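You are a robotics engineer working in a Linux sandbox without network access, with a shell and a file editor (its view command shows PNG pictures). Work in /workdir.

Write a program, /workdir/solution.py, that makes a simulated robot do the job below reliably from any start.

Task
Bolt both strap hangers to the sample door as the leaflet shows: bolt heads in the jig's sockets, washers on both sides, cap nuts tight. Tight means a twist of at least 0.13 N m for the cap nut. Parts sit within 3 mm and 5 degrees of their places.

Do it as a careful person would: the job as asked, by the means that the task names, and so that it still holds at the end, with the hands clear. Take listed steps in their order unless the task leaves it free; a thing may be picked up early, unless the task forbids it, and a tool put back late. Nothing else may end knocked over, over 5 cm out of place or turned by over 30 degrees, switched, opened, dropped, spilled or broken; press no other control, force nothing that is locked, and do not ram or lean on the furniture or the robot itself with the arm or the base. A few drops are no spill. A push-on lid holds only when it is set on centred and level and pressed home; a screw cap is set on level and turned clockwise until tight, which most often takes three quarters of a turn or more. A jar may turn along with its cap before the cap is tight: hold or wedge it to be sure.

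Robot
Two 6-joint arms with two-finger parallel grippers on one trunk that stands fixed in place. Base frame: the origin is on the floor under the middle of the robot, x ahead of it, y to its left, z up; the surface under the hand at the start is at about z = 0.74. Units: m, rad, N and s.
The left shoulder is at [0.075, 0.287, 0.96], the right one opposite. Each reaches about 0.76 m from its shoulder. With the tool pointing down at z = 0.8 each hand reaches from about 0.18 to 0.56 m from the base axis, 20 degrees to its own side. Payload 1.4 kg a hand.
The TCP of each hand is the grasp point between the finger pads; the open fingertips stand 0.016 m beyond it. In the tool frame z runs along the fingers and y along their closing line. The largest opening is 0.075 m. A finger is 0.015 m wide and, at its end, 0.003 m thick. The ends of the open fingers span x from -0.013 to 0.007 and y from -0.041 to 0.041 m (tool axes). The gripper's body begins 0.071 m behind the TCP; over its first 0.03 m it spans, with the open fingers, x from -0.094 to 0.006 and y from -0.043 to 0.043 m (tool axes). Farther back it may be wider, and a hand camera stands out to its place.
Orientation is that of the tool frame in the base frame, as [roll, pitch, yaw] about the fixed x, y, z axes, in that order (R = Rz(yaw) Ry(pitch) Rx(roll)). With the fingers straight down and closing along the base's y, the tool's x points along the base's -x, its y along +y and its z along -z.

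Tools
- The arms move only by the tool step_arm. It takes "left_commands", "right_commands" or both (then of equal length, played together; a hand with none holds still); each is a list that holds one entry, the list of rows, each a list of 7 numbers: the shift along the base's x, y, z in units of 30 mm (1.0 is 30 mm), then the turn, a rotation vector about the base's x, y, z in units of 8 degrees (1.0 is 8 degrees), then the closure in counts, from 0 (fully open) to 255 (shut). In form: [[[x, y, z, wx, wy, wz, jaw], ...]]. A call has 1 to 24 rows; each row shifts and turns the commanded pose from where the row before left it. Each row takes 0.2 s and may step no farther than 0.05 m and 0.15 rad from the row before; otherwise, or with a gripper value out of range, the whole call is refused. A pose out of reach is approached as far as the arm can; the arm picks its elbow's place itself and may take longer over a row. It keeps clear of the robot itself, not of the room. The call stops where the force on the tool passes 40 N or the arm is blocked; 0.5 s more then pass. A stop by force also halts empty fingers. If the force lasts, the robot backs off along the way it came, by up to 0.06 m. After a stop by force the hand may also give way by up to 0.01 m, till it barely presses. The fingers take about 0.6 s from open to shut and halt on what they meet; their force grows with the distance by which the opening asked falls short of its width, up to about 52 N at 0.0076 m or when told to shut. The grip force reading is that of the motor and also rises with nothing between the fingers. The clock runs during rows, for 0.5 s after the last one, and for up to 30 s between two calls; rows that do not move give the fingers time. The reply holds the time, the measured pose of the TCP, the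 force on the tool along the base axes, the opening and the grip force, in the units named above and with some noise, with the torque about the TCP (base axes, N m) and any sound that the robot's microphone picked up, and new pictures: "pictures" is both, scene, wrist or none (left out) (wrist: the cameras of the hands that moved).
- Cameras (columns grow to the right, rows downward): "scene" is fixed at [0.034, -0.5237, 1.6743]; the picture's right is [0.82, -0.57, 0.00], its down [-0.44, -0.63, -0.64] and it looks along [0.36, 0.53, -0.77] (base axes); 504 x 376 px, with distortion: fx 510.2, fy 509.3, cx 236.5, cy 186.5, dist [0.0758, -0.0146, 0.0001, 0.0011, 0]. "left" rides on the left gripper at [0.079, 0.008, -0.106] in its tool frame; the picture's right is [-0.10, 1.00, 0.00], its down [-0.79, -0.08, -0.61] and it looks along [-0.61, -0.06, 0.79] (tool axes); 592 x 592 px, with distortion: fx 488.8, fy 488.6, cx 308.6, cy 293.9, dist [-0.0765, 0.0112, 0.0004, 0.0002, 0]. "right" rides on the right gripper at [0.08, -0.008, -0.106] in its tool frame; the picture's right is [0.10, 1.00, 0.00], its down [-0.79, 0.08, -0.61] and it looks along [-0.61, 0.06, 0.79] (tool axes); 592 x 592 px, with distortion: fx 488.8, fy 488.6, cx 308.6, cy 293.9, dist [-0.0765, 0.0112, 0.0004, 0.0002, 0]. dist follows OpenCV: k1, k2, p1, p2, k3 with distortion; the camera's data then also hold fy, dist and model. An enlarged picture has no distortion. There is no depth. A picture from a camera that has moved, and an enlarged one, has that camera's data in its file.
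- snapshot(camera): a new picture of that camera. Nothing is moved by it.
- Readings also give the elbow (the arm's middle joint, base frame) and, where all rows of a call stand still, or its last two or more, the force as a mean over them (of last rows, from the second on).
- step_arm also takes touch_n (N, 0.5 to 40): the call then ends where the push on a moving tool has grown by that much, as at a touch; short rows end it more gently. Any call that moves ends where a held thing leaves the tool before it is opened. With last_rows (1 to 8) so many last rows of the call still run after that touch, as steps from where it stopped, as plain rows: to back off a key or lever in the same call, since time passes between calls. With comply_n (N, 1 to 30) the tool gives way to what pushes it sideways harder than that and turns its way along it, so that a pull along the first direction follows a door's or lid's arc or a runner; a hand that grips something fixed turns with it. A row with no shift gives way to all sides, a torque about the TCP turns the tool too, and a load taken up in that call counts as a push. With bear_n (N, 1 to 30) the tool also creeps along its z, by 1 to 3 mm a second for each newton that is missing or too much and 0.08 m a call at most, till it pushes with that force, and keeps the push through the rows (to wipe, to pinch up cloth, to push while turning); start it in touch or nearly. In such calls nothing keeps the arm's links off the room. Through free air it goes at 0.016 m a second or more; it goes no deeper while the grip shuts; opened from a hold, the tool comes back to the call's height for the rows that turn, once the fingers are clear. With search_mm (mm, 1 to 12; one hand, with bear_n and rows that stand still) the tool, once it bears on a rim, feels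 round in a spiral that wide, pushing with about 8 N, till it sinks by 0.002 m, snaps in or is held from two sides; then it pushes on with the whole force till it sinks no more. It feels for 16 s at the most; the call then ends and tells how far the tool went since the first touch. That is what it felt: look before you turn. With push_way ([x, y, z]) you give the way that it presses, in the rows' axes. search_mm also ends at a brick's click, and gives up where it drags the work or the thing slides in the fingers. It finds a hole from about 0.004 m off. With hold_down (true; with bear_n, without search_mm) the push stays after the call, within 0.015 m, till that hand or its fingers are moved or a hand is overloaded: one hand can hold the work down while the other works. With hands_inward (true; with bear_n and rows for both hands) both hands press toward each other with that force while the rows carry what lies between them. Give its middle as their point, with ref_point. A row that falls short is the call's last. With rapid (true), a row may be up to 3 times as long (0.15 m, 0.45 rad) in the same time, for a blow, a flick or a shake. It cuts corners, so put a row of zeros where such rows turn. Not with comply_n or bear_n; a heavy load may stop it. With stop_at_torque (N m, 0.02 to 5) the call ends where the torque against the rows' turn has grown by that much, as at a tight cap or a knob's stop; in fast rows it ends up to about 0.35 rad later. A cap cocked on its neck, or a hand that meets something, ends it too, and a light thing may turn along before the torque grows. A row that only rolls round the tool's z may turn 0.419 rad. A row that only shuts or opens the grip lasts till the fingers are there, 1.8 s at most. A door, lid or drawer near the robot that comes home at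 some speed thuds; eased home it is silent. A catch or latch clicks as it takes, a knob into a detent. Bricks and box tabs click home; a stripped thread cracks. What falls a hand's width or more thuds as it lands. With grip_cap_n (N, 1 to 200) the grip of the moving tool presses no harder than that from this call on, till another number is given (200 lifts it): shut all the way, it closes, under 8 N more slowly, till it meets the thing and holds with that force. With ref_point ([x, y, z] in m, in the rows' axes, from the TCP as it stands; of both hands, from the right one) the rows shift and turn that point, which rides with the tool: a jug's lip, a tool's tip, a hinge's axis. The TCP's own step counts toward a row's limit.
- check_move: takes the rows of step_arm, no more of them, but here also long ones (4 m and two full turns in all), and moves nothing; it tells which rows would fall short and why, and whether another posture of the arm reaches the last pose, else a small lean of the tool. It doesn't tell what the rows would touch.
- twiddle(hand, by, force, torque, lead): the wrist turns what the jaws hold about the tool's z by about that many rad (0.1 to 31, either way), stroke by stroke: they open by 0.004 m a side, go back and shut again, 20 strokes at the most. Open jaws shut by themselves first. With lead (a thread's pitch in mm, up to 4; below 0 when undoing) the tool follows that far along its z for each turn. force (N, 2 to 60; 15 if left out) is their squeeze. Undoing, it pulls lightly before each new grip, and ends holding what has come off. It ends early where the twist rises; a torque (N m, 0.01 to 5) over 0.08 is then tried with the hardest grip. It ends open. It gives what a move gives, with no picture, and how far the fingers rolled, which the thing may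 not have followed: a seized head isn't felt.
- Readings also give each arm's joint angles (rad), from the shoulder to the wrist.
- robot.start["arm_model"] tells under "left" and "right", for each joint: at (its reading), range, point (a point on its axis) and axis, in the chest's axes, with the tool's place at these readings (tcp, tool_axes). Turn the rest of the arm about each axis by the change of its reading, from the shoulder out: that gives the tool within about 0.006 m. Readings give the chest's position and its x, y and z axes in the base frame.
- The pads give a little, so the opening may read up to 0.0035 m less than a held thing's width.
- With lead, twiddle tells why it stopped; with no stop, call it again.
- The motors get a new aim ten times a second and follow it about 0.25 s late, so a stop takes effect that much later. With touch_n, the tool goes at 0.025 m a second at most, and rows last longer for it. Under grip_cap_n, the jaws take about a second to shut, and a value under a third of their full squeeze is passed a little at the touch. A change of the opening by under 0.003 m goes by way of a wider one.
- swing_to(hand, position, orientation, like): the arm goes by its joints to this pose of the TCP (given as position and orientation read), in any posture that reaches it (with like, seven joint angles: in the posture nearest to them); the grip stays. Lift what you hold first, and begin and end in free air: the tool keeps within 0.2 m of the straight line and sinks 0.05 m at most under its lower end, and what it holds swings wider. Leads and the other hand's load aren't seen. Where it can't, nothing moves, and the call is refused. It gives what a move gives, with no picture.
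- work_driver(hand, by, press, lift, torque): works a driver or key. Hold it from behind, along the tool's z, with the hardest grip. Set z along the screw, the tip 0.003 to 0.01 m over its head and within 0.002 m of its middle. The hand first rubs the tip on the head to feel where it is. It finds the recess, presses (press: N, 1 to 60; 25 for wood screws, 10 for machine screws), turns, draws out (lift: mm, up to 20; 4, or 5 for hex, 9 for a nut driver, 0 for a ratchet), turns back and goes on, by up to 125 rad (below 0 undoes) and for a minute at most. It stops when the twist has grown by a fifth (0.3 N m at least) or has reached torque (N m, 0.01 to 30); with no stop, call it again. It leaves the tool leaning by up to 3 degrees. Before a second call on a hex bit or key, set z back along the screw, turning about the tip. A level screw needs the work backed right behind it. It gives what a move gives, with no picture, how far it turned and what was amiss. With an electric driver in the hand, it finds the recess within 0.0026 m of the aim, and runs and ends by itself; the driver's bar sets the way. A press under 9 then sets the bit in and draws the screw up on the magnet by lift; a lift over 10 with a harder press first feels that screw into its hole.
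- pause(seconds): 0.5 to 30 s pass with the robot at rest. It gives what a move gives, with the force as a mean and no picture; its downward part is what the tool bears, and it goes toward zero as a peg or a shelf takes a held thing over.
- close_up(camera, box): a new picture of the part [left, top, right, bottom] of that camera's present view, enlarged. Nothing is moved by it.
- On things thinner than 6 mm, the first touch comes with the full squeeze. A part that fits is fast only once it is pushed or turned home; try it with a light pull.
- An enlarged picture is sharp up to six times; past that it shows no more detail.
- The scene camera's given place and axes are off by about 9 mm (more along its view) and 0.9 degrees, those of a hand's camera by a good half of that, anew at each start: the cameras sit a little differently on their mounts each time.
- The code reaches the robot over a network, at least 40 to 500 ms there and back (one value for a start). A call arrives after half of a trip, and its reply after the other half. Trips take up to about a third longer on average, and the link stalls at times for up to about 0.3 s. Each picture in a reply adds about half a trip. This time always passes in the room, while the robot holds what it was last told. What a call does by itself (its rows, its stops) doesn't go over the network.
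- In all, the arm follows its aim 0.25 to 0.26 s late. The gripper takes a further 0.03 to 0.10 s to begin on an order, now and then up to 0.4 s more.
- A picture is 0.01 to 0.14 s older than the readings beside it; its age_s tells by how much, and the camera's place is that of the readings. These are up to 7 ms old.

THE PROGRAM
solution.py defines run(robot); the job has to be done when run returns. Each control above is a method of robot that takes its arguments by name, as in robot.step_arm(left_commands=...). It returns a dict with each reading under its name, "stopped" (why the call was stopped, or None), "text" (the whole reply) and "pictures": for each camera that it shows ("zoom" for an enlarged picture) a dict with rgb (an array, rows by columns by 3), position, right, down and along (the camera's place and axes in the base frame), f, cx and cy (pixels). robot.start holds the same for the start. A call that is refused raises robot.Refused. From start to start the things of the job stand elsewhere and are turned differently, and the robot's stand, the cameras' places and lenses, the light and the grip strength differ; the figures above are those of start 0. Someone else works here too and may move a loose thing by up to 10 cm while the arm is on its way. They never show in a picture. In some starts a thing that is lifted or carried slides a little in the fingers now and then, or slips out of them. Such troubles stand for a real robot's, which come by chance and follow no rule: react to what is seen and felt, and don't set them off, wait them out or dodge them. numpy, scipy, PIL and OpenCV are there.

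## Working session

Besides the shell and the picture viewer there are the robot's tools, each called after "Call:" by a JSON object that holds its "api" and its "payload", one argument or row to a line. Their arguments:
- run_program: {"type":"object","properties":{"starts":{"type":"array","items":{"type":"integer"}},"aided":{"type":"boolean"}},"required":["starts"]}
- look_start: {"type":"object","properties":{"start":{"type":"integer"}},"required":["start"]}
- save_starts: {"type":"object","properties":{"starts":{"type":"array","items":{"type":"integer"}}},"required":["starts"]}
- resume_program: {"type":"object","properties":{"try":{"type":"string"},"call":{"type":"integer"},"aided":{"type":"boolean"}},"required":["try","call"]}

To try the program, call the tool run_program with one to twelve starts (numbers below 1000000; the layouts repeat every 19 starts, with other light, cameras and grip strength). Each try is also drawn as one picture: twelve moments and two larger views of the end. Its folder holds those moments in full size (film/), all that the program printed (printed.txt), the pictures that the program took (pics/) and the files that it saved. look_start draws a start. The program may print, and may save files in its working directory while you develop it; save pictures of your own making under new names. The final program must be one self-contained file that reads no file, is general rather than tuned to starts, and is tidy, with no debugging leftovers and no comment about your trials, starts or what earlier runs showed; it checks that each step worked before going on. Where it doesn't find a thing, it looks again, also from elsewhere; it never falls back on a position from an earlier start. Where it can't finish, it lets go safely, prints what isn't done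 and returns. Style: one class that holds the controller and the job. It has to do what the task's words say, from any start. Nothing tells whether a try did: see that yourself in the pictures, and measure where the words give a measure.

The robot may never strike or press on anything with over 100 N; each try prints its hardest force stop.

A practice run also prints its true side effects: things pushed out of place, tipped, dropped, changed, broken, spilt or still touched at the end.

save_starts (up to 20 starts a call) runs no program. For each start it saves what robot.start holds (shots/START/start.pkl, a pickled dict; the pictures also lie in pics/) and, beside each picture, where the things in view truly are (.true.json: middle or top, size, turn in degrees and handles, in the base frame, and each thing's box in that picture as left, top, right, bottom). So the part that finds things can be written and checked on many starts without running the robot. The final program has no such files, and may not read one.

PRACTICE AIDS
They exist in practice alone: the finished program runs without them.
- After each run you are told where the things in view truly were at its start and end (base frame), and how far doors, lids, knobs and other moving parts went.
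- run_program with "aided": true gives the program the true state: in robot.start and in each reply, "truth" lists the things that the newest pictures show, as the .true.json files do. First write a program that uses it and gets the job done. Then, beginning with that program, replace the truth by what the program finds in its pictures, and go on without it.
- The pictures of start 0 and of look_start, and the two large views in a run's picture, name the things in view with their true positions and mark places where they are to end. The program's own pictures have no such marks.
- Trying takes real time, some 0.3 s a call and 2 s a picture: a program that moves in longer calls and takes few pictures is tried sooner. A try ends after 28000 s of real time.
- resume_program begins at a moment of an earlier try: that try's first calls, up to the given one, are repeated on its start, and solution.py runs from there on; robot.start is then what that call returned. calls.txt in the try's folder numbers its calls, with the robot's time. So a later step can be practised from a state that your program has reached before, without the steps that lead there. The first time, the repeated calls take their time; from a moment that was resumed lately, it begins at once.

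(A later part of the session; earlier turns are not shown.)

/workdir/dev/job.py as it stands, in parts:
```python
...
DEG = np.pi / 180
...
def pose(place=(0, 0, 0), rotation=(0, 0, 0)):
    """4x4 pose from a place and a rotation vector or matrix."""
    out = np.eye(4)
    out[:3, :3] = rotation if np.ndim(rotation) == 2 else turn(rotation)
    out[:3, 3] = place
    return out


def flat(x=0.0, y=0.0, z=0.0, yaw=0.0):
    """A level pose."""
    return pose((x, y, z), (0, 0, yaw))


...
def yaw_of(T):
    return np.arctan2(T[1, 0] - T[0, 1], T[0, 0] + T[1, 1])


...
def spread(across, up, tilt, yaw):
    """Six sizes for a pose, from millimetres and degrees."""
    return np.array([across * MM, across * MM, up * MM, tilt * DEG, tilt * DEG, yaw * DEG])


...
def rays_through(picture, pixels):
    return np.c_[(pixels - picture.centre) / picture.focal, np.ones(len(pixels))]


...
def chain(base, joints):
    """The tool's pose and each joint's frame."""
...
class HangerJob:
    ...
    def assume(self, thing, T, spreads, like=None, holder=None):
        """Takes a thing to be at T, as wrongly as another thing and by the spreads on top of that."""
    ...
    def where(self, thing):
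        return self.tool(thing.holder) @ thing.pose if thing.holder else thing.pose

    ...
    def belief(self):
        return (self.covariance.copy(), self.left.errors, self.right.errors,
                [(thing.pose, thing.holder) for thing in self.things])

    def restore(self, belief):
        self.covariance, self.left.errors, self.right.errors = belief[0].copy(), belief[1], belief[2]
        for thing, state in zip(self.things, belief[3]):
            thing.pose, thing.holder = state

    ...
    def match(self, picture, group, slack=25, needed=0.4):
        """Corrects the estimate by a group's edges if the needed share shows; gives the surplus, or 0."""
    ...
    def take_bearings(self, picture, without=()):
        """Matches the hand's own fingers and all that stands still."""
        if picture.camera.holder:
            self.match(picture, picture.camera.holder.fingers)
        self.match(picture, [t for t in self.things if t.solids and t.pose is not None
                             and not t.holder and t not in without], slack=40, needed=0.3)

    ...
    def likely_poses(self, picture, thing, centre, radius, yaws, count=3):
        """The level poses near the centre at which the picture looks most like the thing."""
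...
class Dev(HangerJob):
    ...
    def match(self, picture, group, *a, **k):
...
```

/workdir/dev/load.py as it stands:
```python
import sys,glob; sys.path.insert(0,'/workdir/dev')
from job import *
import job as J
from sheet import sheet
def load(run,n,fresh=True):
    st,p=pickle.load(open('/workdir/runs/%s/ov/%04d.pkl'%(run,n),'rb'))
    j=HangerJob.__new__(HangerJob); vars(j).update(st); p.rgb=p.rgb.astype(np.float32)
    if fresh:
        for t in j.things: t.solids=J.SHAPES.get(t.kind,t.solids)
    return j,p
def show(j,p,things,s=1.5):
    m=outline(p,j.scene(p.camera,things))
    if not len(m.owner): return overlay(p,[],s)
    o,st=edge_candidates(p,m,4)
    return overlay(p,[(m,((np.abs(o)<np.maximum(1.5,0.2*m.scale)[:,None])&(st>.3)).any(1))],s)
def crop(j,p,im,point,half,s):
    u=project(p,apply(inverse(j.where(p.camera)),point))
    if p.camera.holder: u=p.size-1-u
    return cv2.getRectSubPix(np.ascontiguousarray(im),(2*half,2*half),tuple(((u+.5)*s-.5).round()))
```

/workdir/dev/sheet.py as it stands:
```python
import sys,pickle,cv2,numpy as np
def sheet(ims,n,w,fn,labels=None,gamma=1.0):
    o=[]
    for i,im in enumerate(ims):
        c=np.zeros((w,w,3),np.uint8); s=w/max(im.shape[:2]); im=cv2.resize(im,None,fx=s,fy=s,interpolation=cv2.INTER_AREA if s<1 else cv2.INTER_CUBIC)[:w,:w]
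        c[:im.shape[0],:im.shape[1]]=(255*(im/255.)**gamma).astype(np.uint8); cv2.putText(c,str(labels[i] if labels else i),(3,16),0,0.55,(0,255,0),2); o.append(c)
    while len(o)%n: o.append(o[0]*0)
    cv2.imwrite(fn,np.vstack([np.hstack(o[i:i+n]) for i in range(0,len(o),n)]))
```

View /workdir/tmp/a.png

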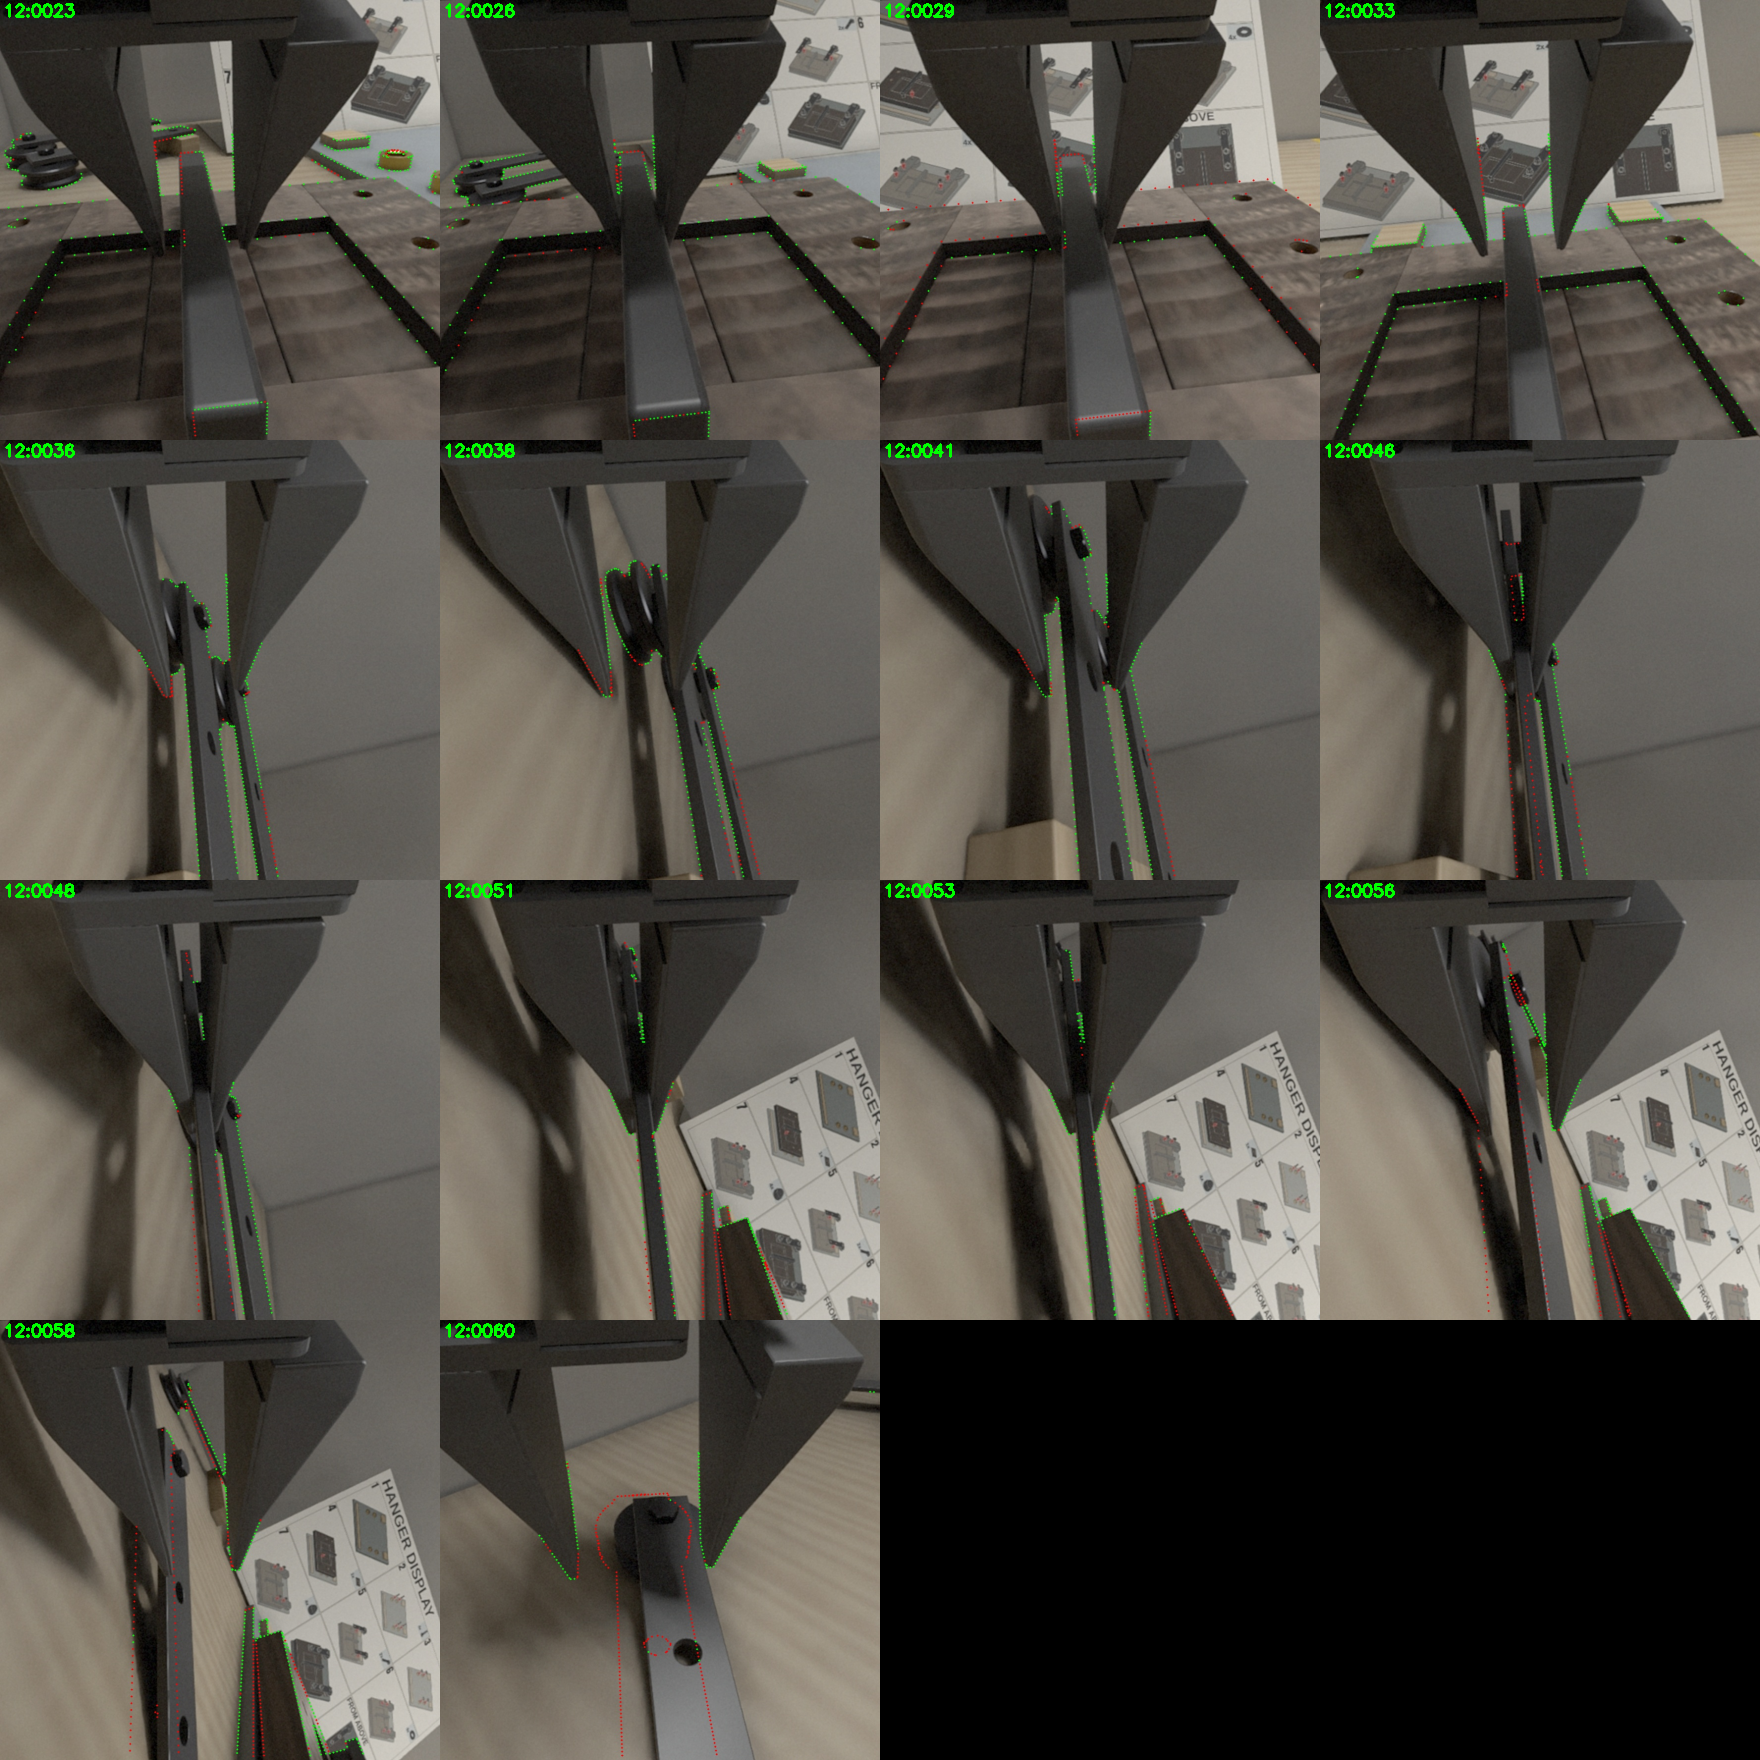

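View /workdir/runs/012_start12/film.png

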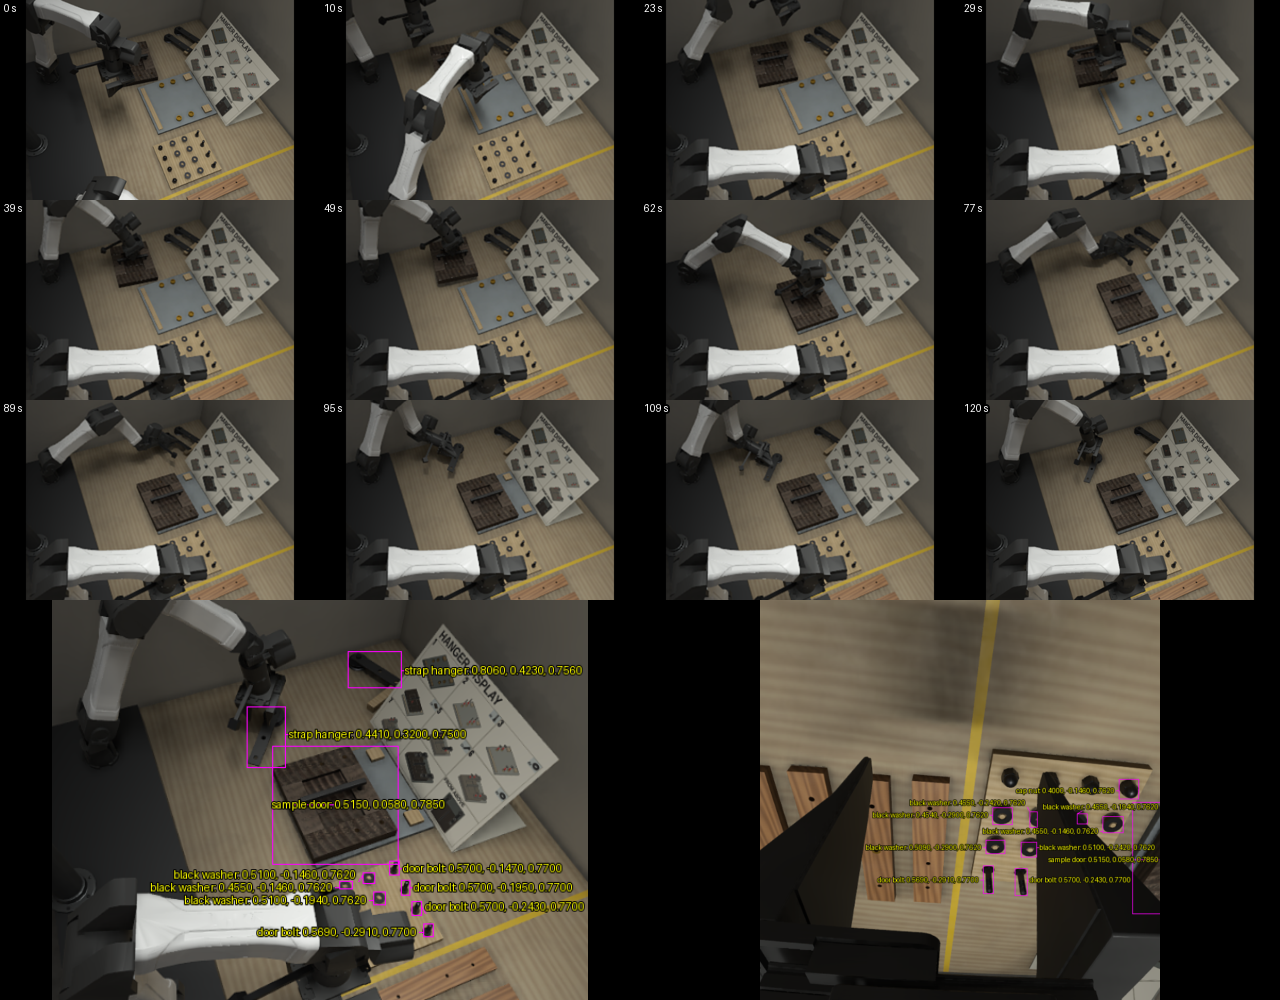

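```bash
cd /workdir && python - <<'P'
import pickle,numpy as np,sys
sys.path.insert(0,'dev')
from job import *
M=pickle.load(open('runs/012_start12/moves.pkl','rb'))
base=flat(.06,.3,.96)
for m in M:
    if m['call']>=22:
        T,F=chain(base,m['after'])
        print(m['call'],m['kind'],m['after'],'F',m['force'],m['torque'],'aim-q',((m['aims'][-1]-m['after'])*1000).round(0),'wrist',F[3][:3,3].round(3),F[4][:3,3].round(3))
P
sed -n 50,62p runs/012_start12/calls.txt | cut -c1-250
```

```text
22 lower [0.12 0.46 2.05 0.19 0.08 0.26] F [0.7, 0.7, -0.1] [0.01, 0.01, 0.03] aim-q [ 1. -1. -3. -2.  1. -1.] wrist [0.39 0.34 1.03] [0.42 0.34 0.96]
24 set_jaws [0.12 0.46 2.05 0.19 0.08 0.26] F [2.8, 0.1, 0.4] [-0.01, 0.13, -0.06] aim-q [ 0. -1. -2. -1.  2. -0.] wrist [0.39 0.34 1.03] [0.42 0.34 0.96]
25 follow [0.12 0.39 2.01 0.3  0.08 0.26] F [2.5, 0.0, -6.9] [0.02, 0.02, -0.05] aim-q [  1. -29. -28. -43.   1.  -0.] wrist [0.39 0.34 1.06] [0.42 0.34 1.  ]
28 follow [-0.54  0.86  1.19  0.7  -0.26 -0.44] F [-5.0, 3.5, -7.6] [-0.03, -0.01, -0.06] aim-q [  1. -36. -39. -32. -13.   1.] wrist [0.46 0.06 1.07] [0.48 0.05 1.01]
30 lower [-0.54  0.89  1.19  0.7  -0.26 -0.44] F [-3.3, 2.9, -5.6] [-0.01, 0.05, -0.05] aim-q [  2. -34. -28. -42. -16.   0.] wrist [0.46 0.06 1.06] [0.48 0.05 0.99]
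31 set_jaws [-0.54  0.89  1.19  0.7  -0.26 -0.44] F [-0.4, 0.1, -0.3] [-0.03, 0.02, -0.02] aim-q [-1. -3. -3. -3. -1. -0.] wrist [0.46 0.06 1.06] [0.48 0.05 0.99]
32 follow [-0.54  0.86  1.13  0.79 -0.26 -0.44] F [3.7, -2.2, 0.4] [0.03, 0.02, -0.04] aim-q [ 0. -1.  2. -3. -0. -0.] wrist [0.46 0.06 1.08] [0.48 0.05 1.02]
35 follow [ 0.08  1.12  1.67 -0.83 -0.31 -1.64] F [-0.6, -0.5, -1.4] [-0.02, 0.02, -0.03] aim-q [ 1. -5. -8.  1. -2. -3.] wrist [0.46 0.33 0.87] [0.53 0.34 0.84]
37 follow [ 0.09  1.2   1.59 -0.82 -0.31 -1.64] F [-4.1, -0.4, 1.3] [0.03, 0.07, -0.02] aim-q [ -1.  -3. -12. -10.   0.  -5.] wrist [0.47 0.34 0.85] [0.53 0.34 0.82]
39 pulse [ 0.08  1.2   1.59 -0.85 -0.31 -1.64] F [0.8, -0.4, -1.0] [0.02, -0.11, 0.02] aim-q [ 5. -2. -1. 23. -0. -3.] wrist [0.47 0.34 0.85] [0.53 0.34 0.82]
40 follow [ 0.1   1.28  1.36 -0.7  -0.3  -1.63] F [1.7, 0.3, 0.9] [0.03, 0.04, -0.01] aim-q [ 0. -2. -4.  0.  4. -3.] wrist [0.5  0.34 0.85] [0.57 0.35 0.82]
42 pulse [ 0.11  1.28  1.36 -0.71 -0.3  -1.63] F [0.4, 0.3, 0.3] [0.0, 0.01, 0.09] aim-q [-8. -2. -1.  3.  1.  0.] wrist [0.5  0.35 0.85] [0.57 0.36 0.82]
43 set_jaws [ 0.11  1.28  1.36 -0.7  -0.3  -1.63] F [2.2, 0.4, -0.9] [0.03, -0.01, 0.05] aim-q [-1. -2. -2. -8. -0. -1.] wrist [0.5  0.35 0.85] [0.57 0.36 0.82]
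44 follow [ 0.11  1.27  1.37 -0.71 -0.3  -1.63] F [3.2, -0.1, -4.7] [0.0, -0.01, 0.03] aim-q [ -1. -33. -10. -65.   1. -14.] wrist [0.5  0.35 0.85] [0.57 0.36 0.83]
45 set_jaws [ 0.11  1.27  1.37 -0.72 -0.3  -1.63] F [1.5, 0.3, -4.1] [0.02, -0.07, 0.04] aim-q [ -1. -27. -17. -63.  -1. -11.] wrist [0.5  0.35 0.85] [0.57 0.36 0.83]
47 follow [ 0.11  1.17  1.44 -0.61 -0.3  -1.64] F [1.3, 0.0, -6.8] [-0.15, 0.03, 0.0] aim-q [   1.  -47.  -33. -118.   -3.   -9.] wrist [0.5  0.35 0.88] [0.56 0.36 0.85]
50 follow [ 0.49  0.83  2.28 -0.67  1.03 -0.63] F [1.3, 1.6, -6.1] [-0.16, 0.23, 0.0] aim-q [  2. -26. -11. -51.  68.  -0.] wrist [0.31 0.43 0.9 ] [0.35 0.46 0.84]
52 follow [ 0.49  0.88  2.27 -0.73  1.06 -0.61] F [-0.6, 0.7, -1.4] [-0.09, 0.09, 0.0] aim-q [  0.  -5. -13. -37.  32. -12.] wrist [0.31 0.43 0.88] [0.35 0.46 0.83]
54 set_jaws [ 0.49  0.88  2.27 -0.72  1.05 -0.61] F [0.3, 1.0, 1.2] [-0.11, 0.06, 0.02] aim-q [ 1. -1. -5. -8. 15.  2.] wrist [0.31 0.43 0.88] [0.35 0.45 0.83]
55 follow [ 0.48  0.91  2.25 -0.76  1.06 -0.62] F [-0.1, -0.4, -0.2] [-0.01, 0.04, -0.02] aim-q [ 0.  0.  1. -3. -5.  4.] wrist [0.31 0.43 0.88] [0.35 0.46 0.82]
57 follow [ 0.59  0.75  2.29 -0.29  1.15 -0.33] F [1.9, -7.0, -2.1] [-0.1, 0.21, 0.03] aim-q [ 47. -24. -27. -36.   0.   1.] wrist [0.3  0.46 0.92] [0.32 0.47 0.85]
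59 follow [ 0.07  0.53  1.85  0.61 -0.21 -0.76] F [0.4, 0.0, 0.1] [-0.06, 0.06, 0.06] aim-q [ -0.   0.  -7. -10.  -6.  -1.] wrist [0.42 0.33 1.05] [0.44 0.33 0.98]
50 98.0 s step_arm
51 98.3 s snapshot
52 101.0 s step_arm
53 101.3 s snapshot
54 108.6 s step_arm
55 110.2 s step_arm
56 110.4 s snapshot
57 113.9 s step_arm
58 114.2 s snapshot
59 120.0 s step_arm
60 120.2 s snapshot
```

```bash
cd /workdir && python - <<'P'
import sys; sys.path.insert(0,'dev')
from load import *
def ground(j,p,uv,z=.74):
    uv=591-np.array(uv,float)*592/700
    C=j.where(p.camera); r=rays_through(p,uv)@C[:3,:3].T
    return C[:3,3]+r*((z-C[2,3])/r[:,2])[:,None]
np.set_printoptions(precision=3)
j,p=load('012_start0',11); j.take_bearings(p); print(ground(j,p,[(72,700),(110,555),(147,420),(190,345),(470,316),(612,447),(700,440),(530,340)]))
j,p=load('012_start1',11); j.take_bearings(p); print(ground(j,p,[(58,700),(100,550),(140,410),(190,305),(420,293),(468,421),(700,408)]))
j,p=load('012_start3',11); j.take_bearings(p); print(ground(j,p,[(0,690),(65,500),(105,395),(190,280),(440,262),(480,405)]))
P
python - <<'P'
import cv2,glob,sys
sys.path.insert(0,'/workdir/dev')
from sheet import sheet
fs=sorted(glob.glob('/workdir/runs/012_start12/film/*')); print(fs)
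sheet([cv2.imread(f)[:250,:330] for f in fs[7:11]],2,700,'/workdir/tmp/a.png',['']*4)
P
```

```text
[[0.595 0.538 0.74 ]
 [0.689 0.539 0.74 ]
 [0.83  0.538 0.74 ]
 [0.947 0.514 0.74 ]
 [0.952 0.212 0.74 ]
 [0.74  0.16  0.74 ]
 [0.737 0.09  0.74 ]
 [0.896 0.167 0.74 ]]
[[0.56  0.532 0.74 ]
 [0.65  0.53  0.74 ]
 [0.782 0.526 0.74 ]
 [0.937 0.501 0.74 ]
 [0.926 0.26  0.74 ]
 [0.736 0.262 0.74 ]
 [0.727 0.075 0.74 ]]
[[0.551 0.564 0.74 ]
 [0.673 0.559 0.74 ]
 [0.777 0.552 0.74 ]
 [0.944 0.495 0.74 ]
 [0.94  0.226 0.74 ]
 [0.724 0.247 0.74 ]]
['/workdir/runs/012_start12/film/00_0s.png', '/workdir/runs/012_start12/film/01_10s.png', '/workdir/runs/012_start12/film/02_23s.png', '/workdir/runs/012_start12/film/03_29s.png', '/workdir/runs/012_start12/film/04_39s.png', '/workdir/runs/012_start12/film/05_49s.png', '/workdir/runs/012_start12/film/06_62s.png', '/workdir/runs/012_start12/film/07_77s.png', '/workdir/runs/012_start12/film/08_89s.png', '/workdir/runs/012_start12/film/09_95s.png', '/workdir/runs/012_start12/film/10_109s.png', '/workdir/runs/012_start12/film/11_120s.png']
```

View /workdir/tmp/a.png

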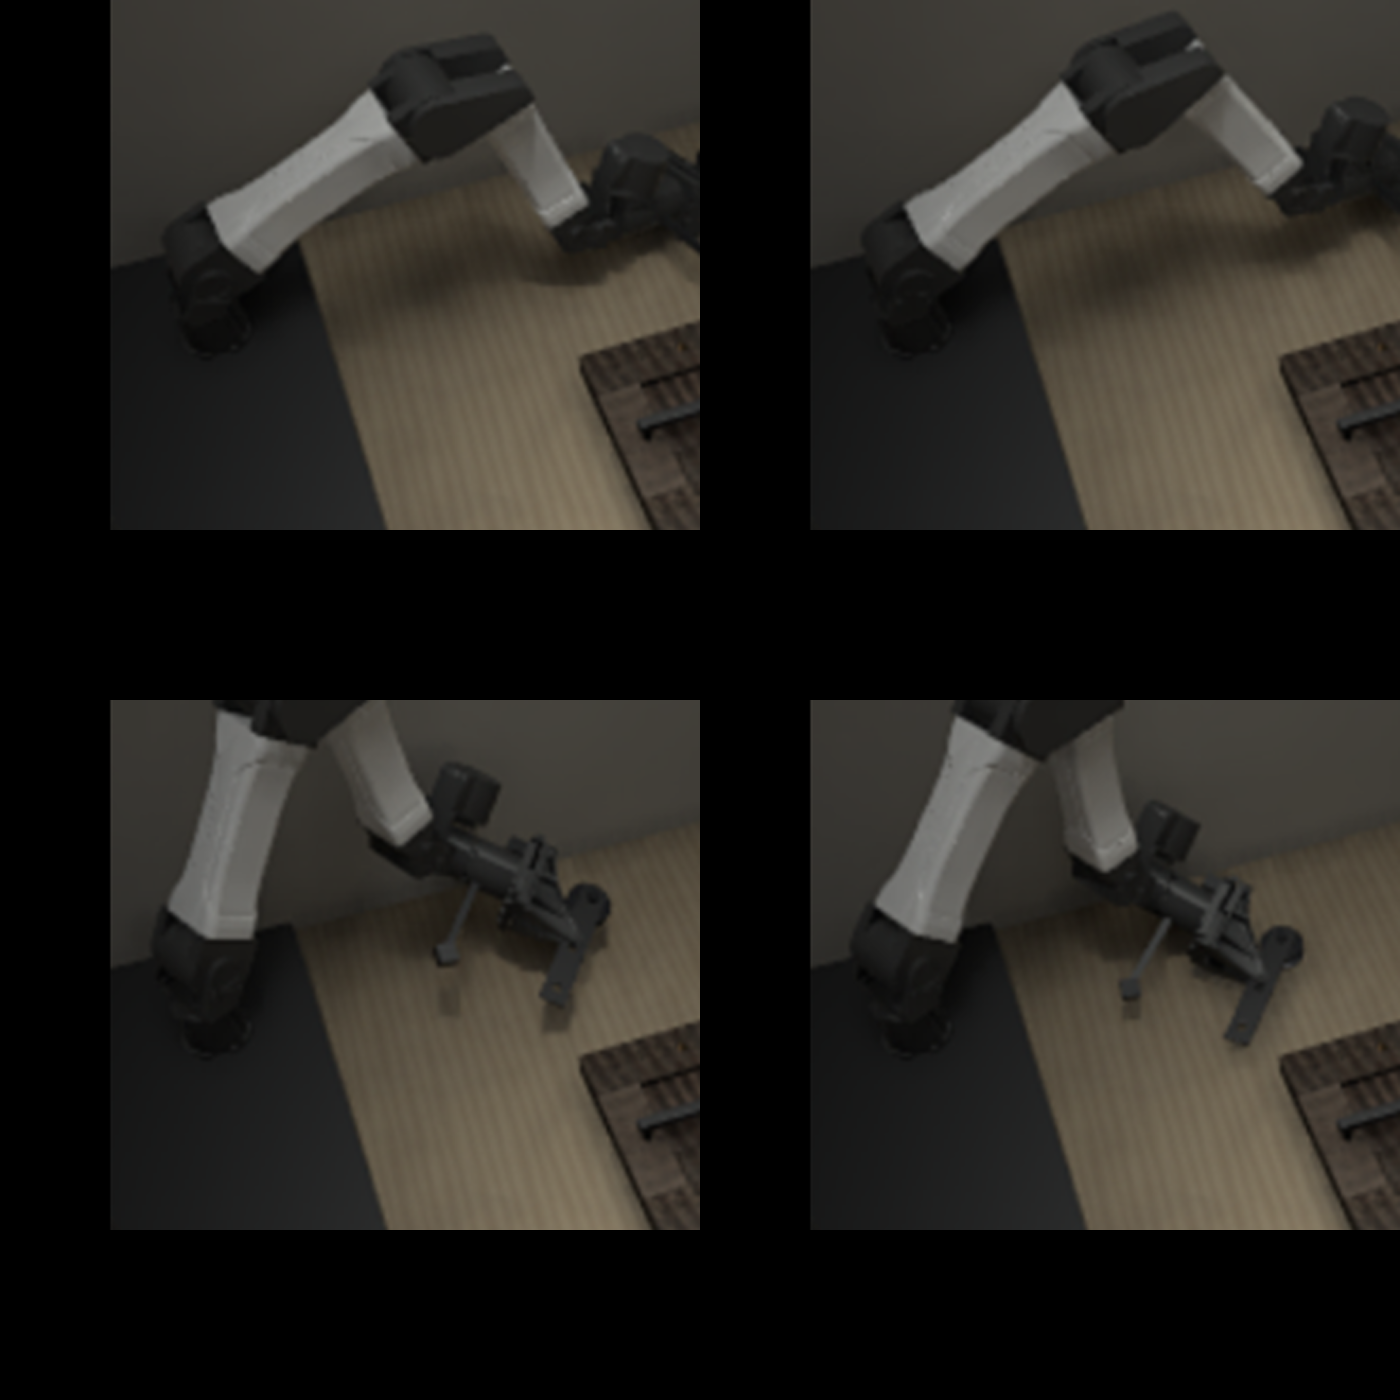

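```bash
cd /workdir && cat > dev/t2.py <<'P'
import sys,time; sys.path.insert(0,'dev')
from load import *
yaws=np.arange(-36,37,4)*DEG+np.pi/2
for st in (0,1,2,3,12):
    j,p=load('012_start%d'%st,11); j.take_bearings(p)
    h=j.hangers[0]
    P=j.likely_poses(p,h,np.array((.74,.35,.762)),.18,yaws,6)
    print(st)
    for T in P:
        out=[]
        for slack in (8,15,25):
            b=j.belief(); j.assume(h,T,spread(40,.15,.08,10)); s=j.match(p,[h],slack,.52)
            out.append('%.2f %s %.0f'%(p.weights.mean(),(h.pose[:2,3]*1000).round(),yaw_of(h.pose)/DEG)); j.restore(b)
        print('  ',(T[:2,3]*1000).round(),round(yaw_of(T)/DEG),out)
P
OMP_NUM_THREADS=1 python dev/t2.py
```

```text
0
   [782. 332.] 90 ['0.73 [791. 331.] 91', '0.73 [791. 331.] 91', '0.73 [791. 331.] 91']
   [686. 332.] 82 ['0.36 [686. 332.] 82', '0.35 [686. 332.] 82', '0.34 [686. 332.] 82']
   [761. 338.] 74 ['0.73 [791. 331.] 91', '0.73 [791. 331.] 91', '0.73 [791. 331.] 91']
   [917. 380.] 82 ['0.21 [917. 380.] 82', '0.11 [917. 380.] 82', '0.29 [917. 380.] 82']
   [920. 350.] 86 ['0.21 [920. 350.] 86', '0.23 [920. 350.] 86', '0.33 [920. 350.] 86']
   [917. 320.] 78 ['0.22 [917. 320.] 78', '0.21 [917. 320.] 78', '0.31 [917. 320.] 78']
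1
   [746. 341.] 82 ['0.64 [761. 340.] 86', '0.64 [761. 340.] 86', '0.64 [761. 340.] 86']
   [743. 368.] 78 ['0.16 [743. 368.] 78', '0.13 [743. 368.] 78', '0.15 [743. 368.] 78']
   [656. 347.] 78 ['0.34 [656. 347.] 78', '0.34 [656. 347.] 78', '0.31 [656. 347.] 78']
   [908. 413.] 86 ['0.32 [908. 413.] 86', '0.31 [908. 413.] 86', '0.31 [908. 413.] 86']
   [725. 350.] 66 ['0.28 [725. 350.] 66', '0.25 [725. 350.] 66', '0.16 [725. 350.] 66']
   [758. 452.] 54 ['0.20 [758. 452.] 54', '0.17 [758. 452.] 54', '0.16 [758. 452.] 54']
2
   [788. 392.] 90 ['0.21 [788. 392.] 90', '0.18 [788. 392.] 90', '0.19 [788. 392.] 90']
   [698. 368.] 86 ['0.33 [698. 368.] 86', '0.36 [698. 368.] 86', '0.36 [698. 368.] 86']
   [794. 368.] 90 ['0.65 [803. 369.] 93', '0.66 [803. 369.] 93', '0.65 [802. 369.] 93']
   [680. 371.] 70 ['0.35 [680. 371.] 70', '0.35 [680. 371.] 70', '0.34 [680. 371.] 70']
   [818. 266.] 98 ['0.24 [818. 266.] 98', '0.24 [818. 266.] 98', '0.43 [818. 266.] 98']
   [791. 467.] 58 ['0.22 [791. 467.] 58', '0.19 [791. 467.] 58', '0.20 [791. 467.] 58']
3
   [749. 374.] 90 ['0.20 [749. 374.] 90', '0.21 [749. 374.] 90', '0.21 [749. 374.] 90']
   [758. 356.] 98 ['0.67 [765. 355.] 96', '0.67 [765. 355.] 96', '0.67 [765. 355.] 96']
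   [914. 395.] 82 ['0.33 [914. 395.] 82', '0.31 [914. 395.] 82', '0.31 [914. 395.] 82']
   [749. 467.] 54 ['0.19 [749. 467.] 54', '0.13 [749. 467.] 54', '0.15 [749. 467.] 54']
   [665. 344.] 90 ['0.37 [665. 344.] 90', '0.38 [665. 344.] 90', '0.36 [665. 344.] 90']
   [743. 449.] 74 ['0.15 [743. 449.] 74', '0.20 [743. 449.] 74', '0.20 [743. 449.] 74']
12
   [821. 371.] 110 ['0.69 [832. 371.] 112', '0.69 [832. 371.] 112', '0.69 [832. 371.] 112']
   [806. 386.] 102 ['0.69 [831. 371.] 112', '0.69 [831. 371.] 112', '0.70 [831. 371.] 112']
   [560. 350.] 90 ['0.07 [560. 350.] 90', '0.11 [560. 350.] 90', '0.10 [560. 350.] 90']
   [734. 338.] 106 ['0.64 [752. 339.] 112', '0.42 [734. 338.] 106', '0.35 [734. 338.] 106']
   [563. 380.] 98 ['0.04 [563. 380.] 98', '0.02 [563. 380.] 98', '0.00 [563. 380.] 98']
   [569. 404.] 106 ['0.04 [569. 404.] 106', '0.12 [569. 404.] 106', '0.04 [569. 404.] 106']
```

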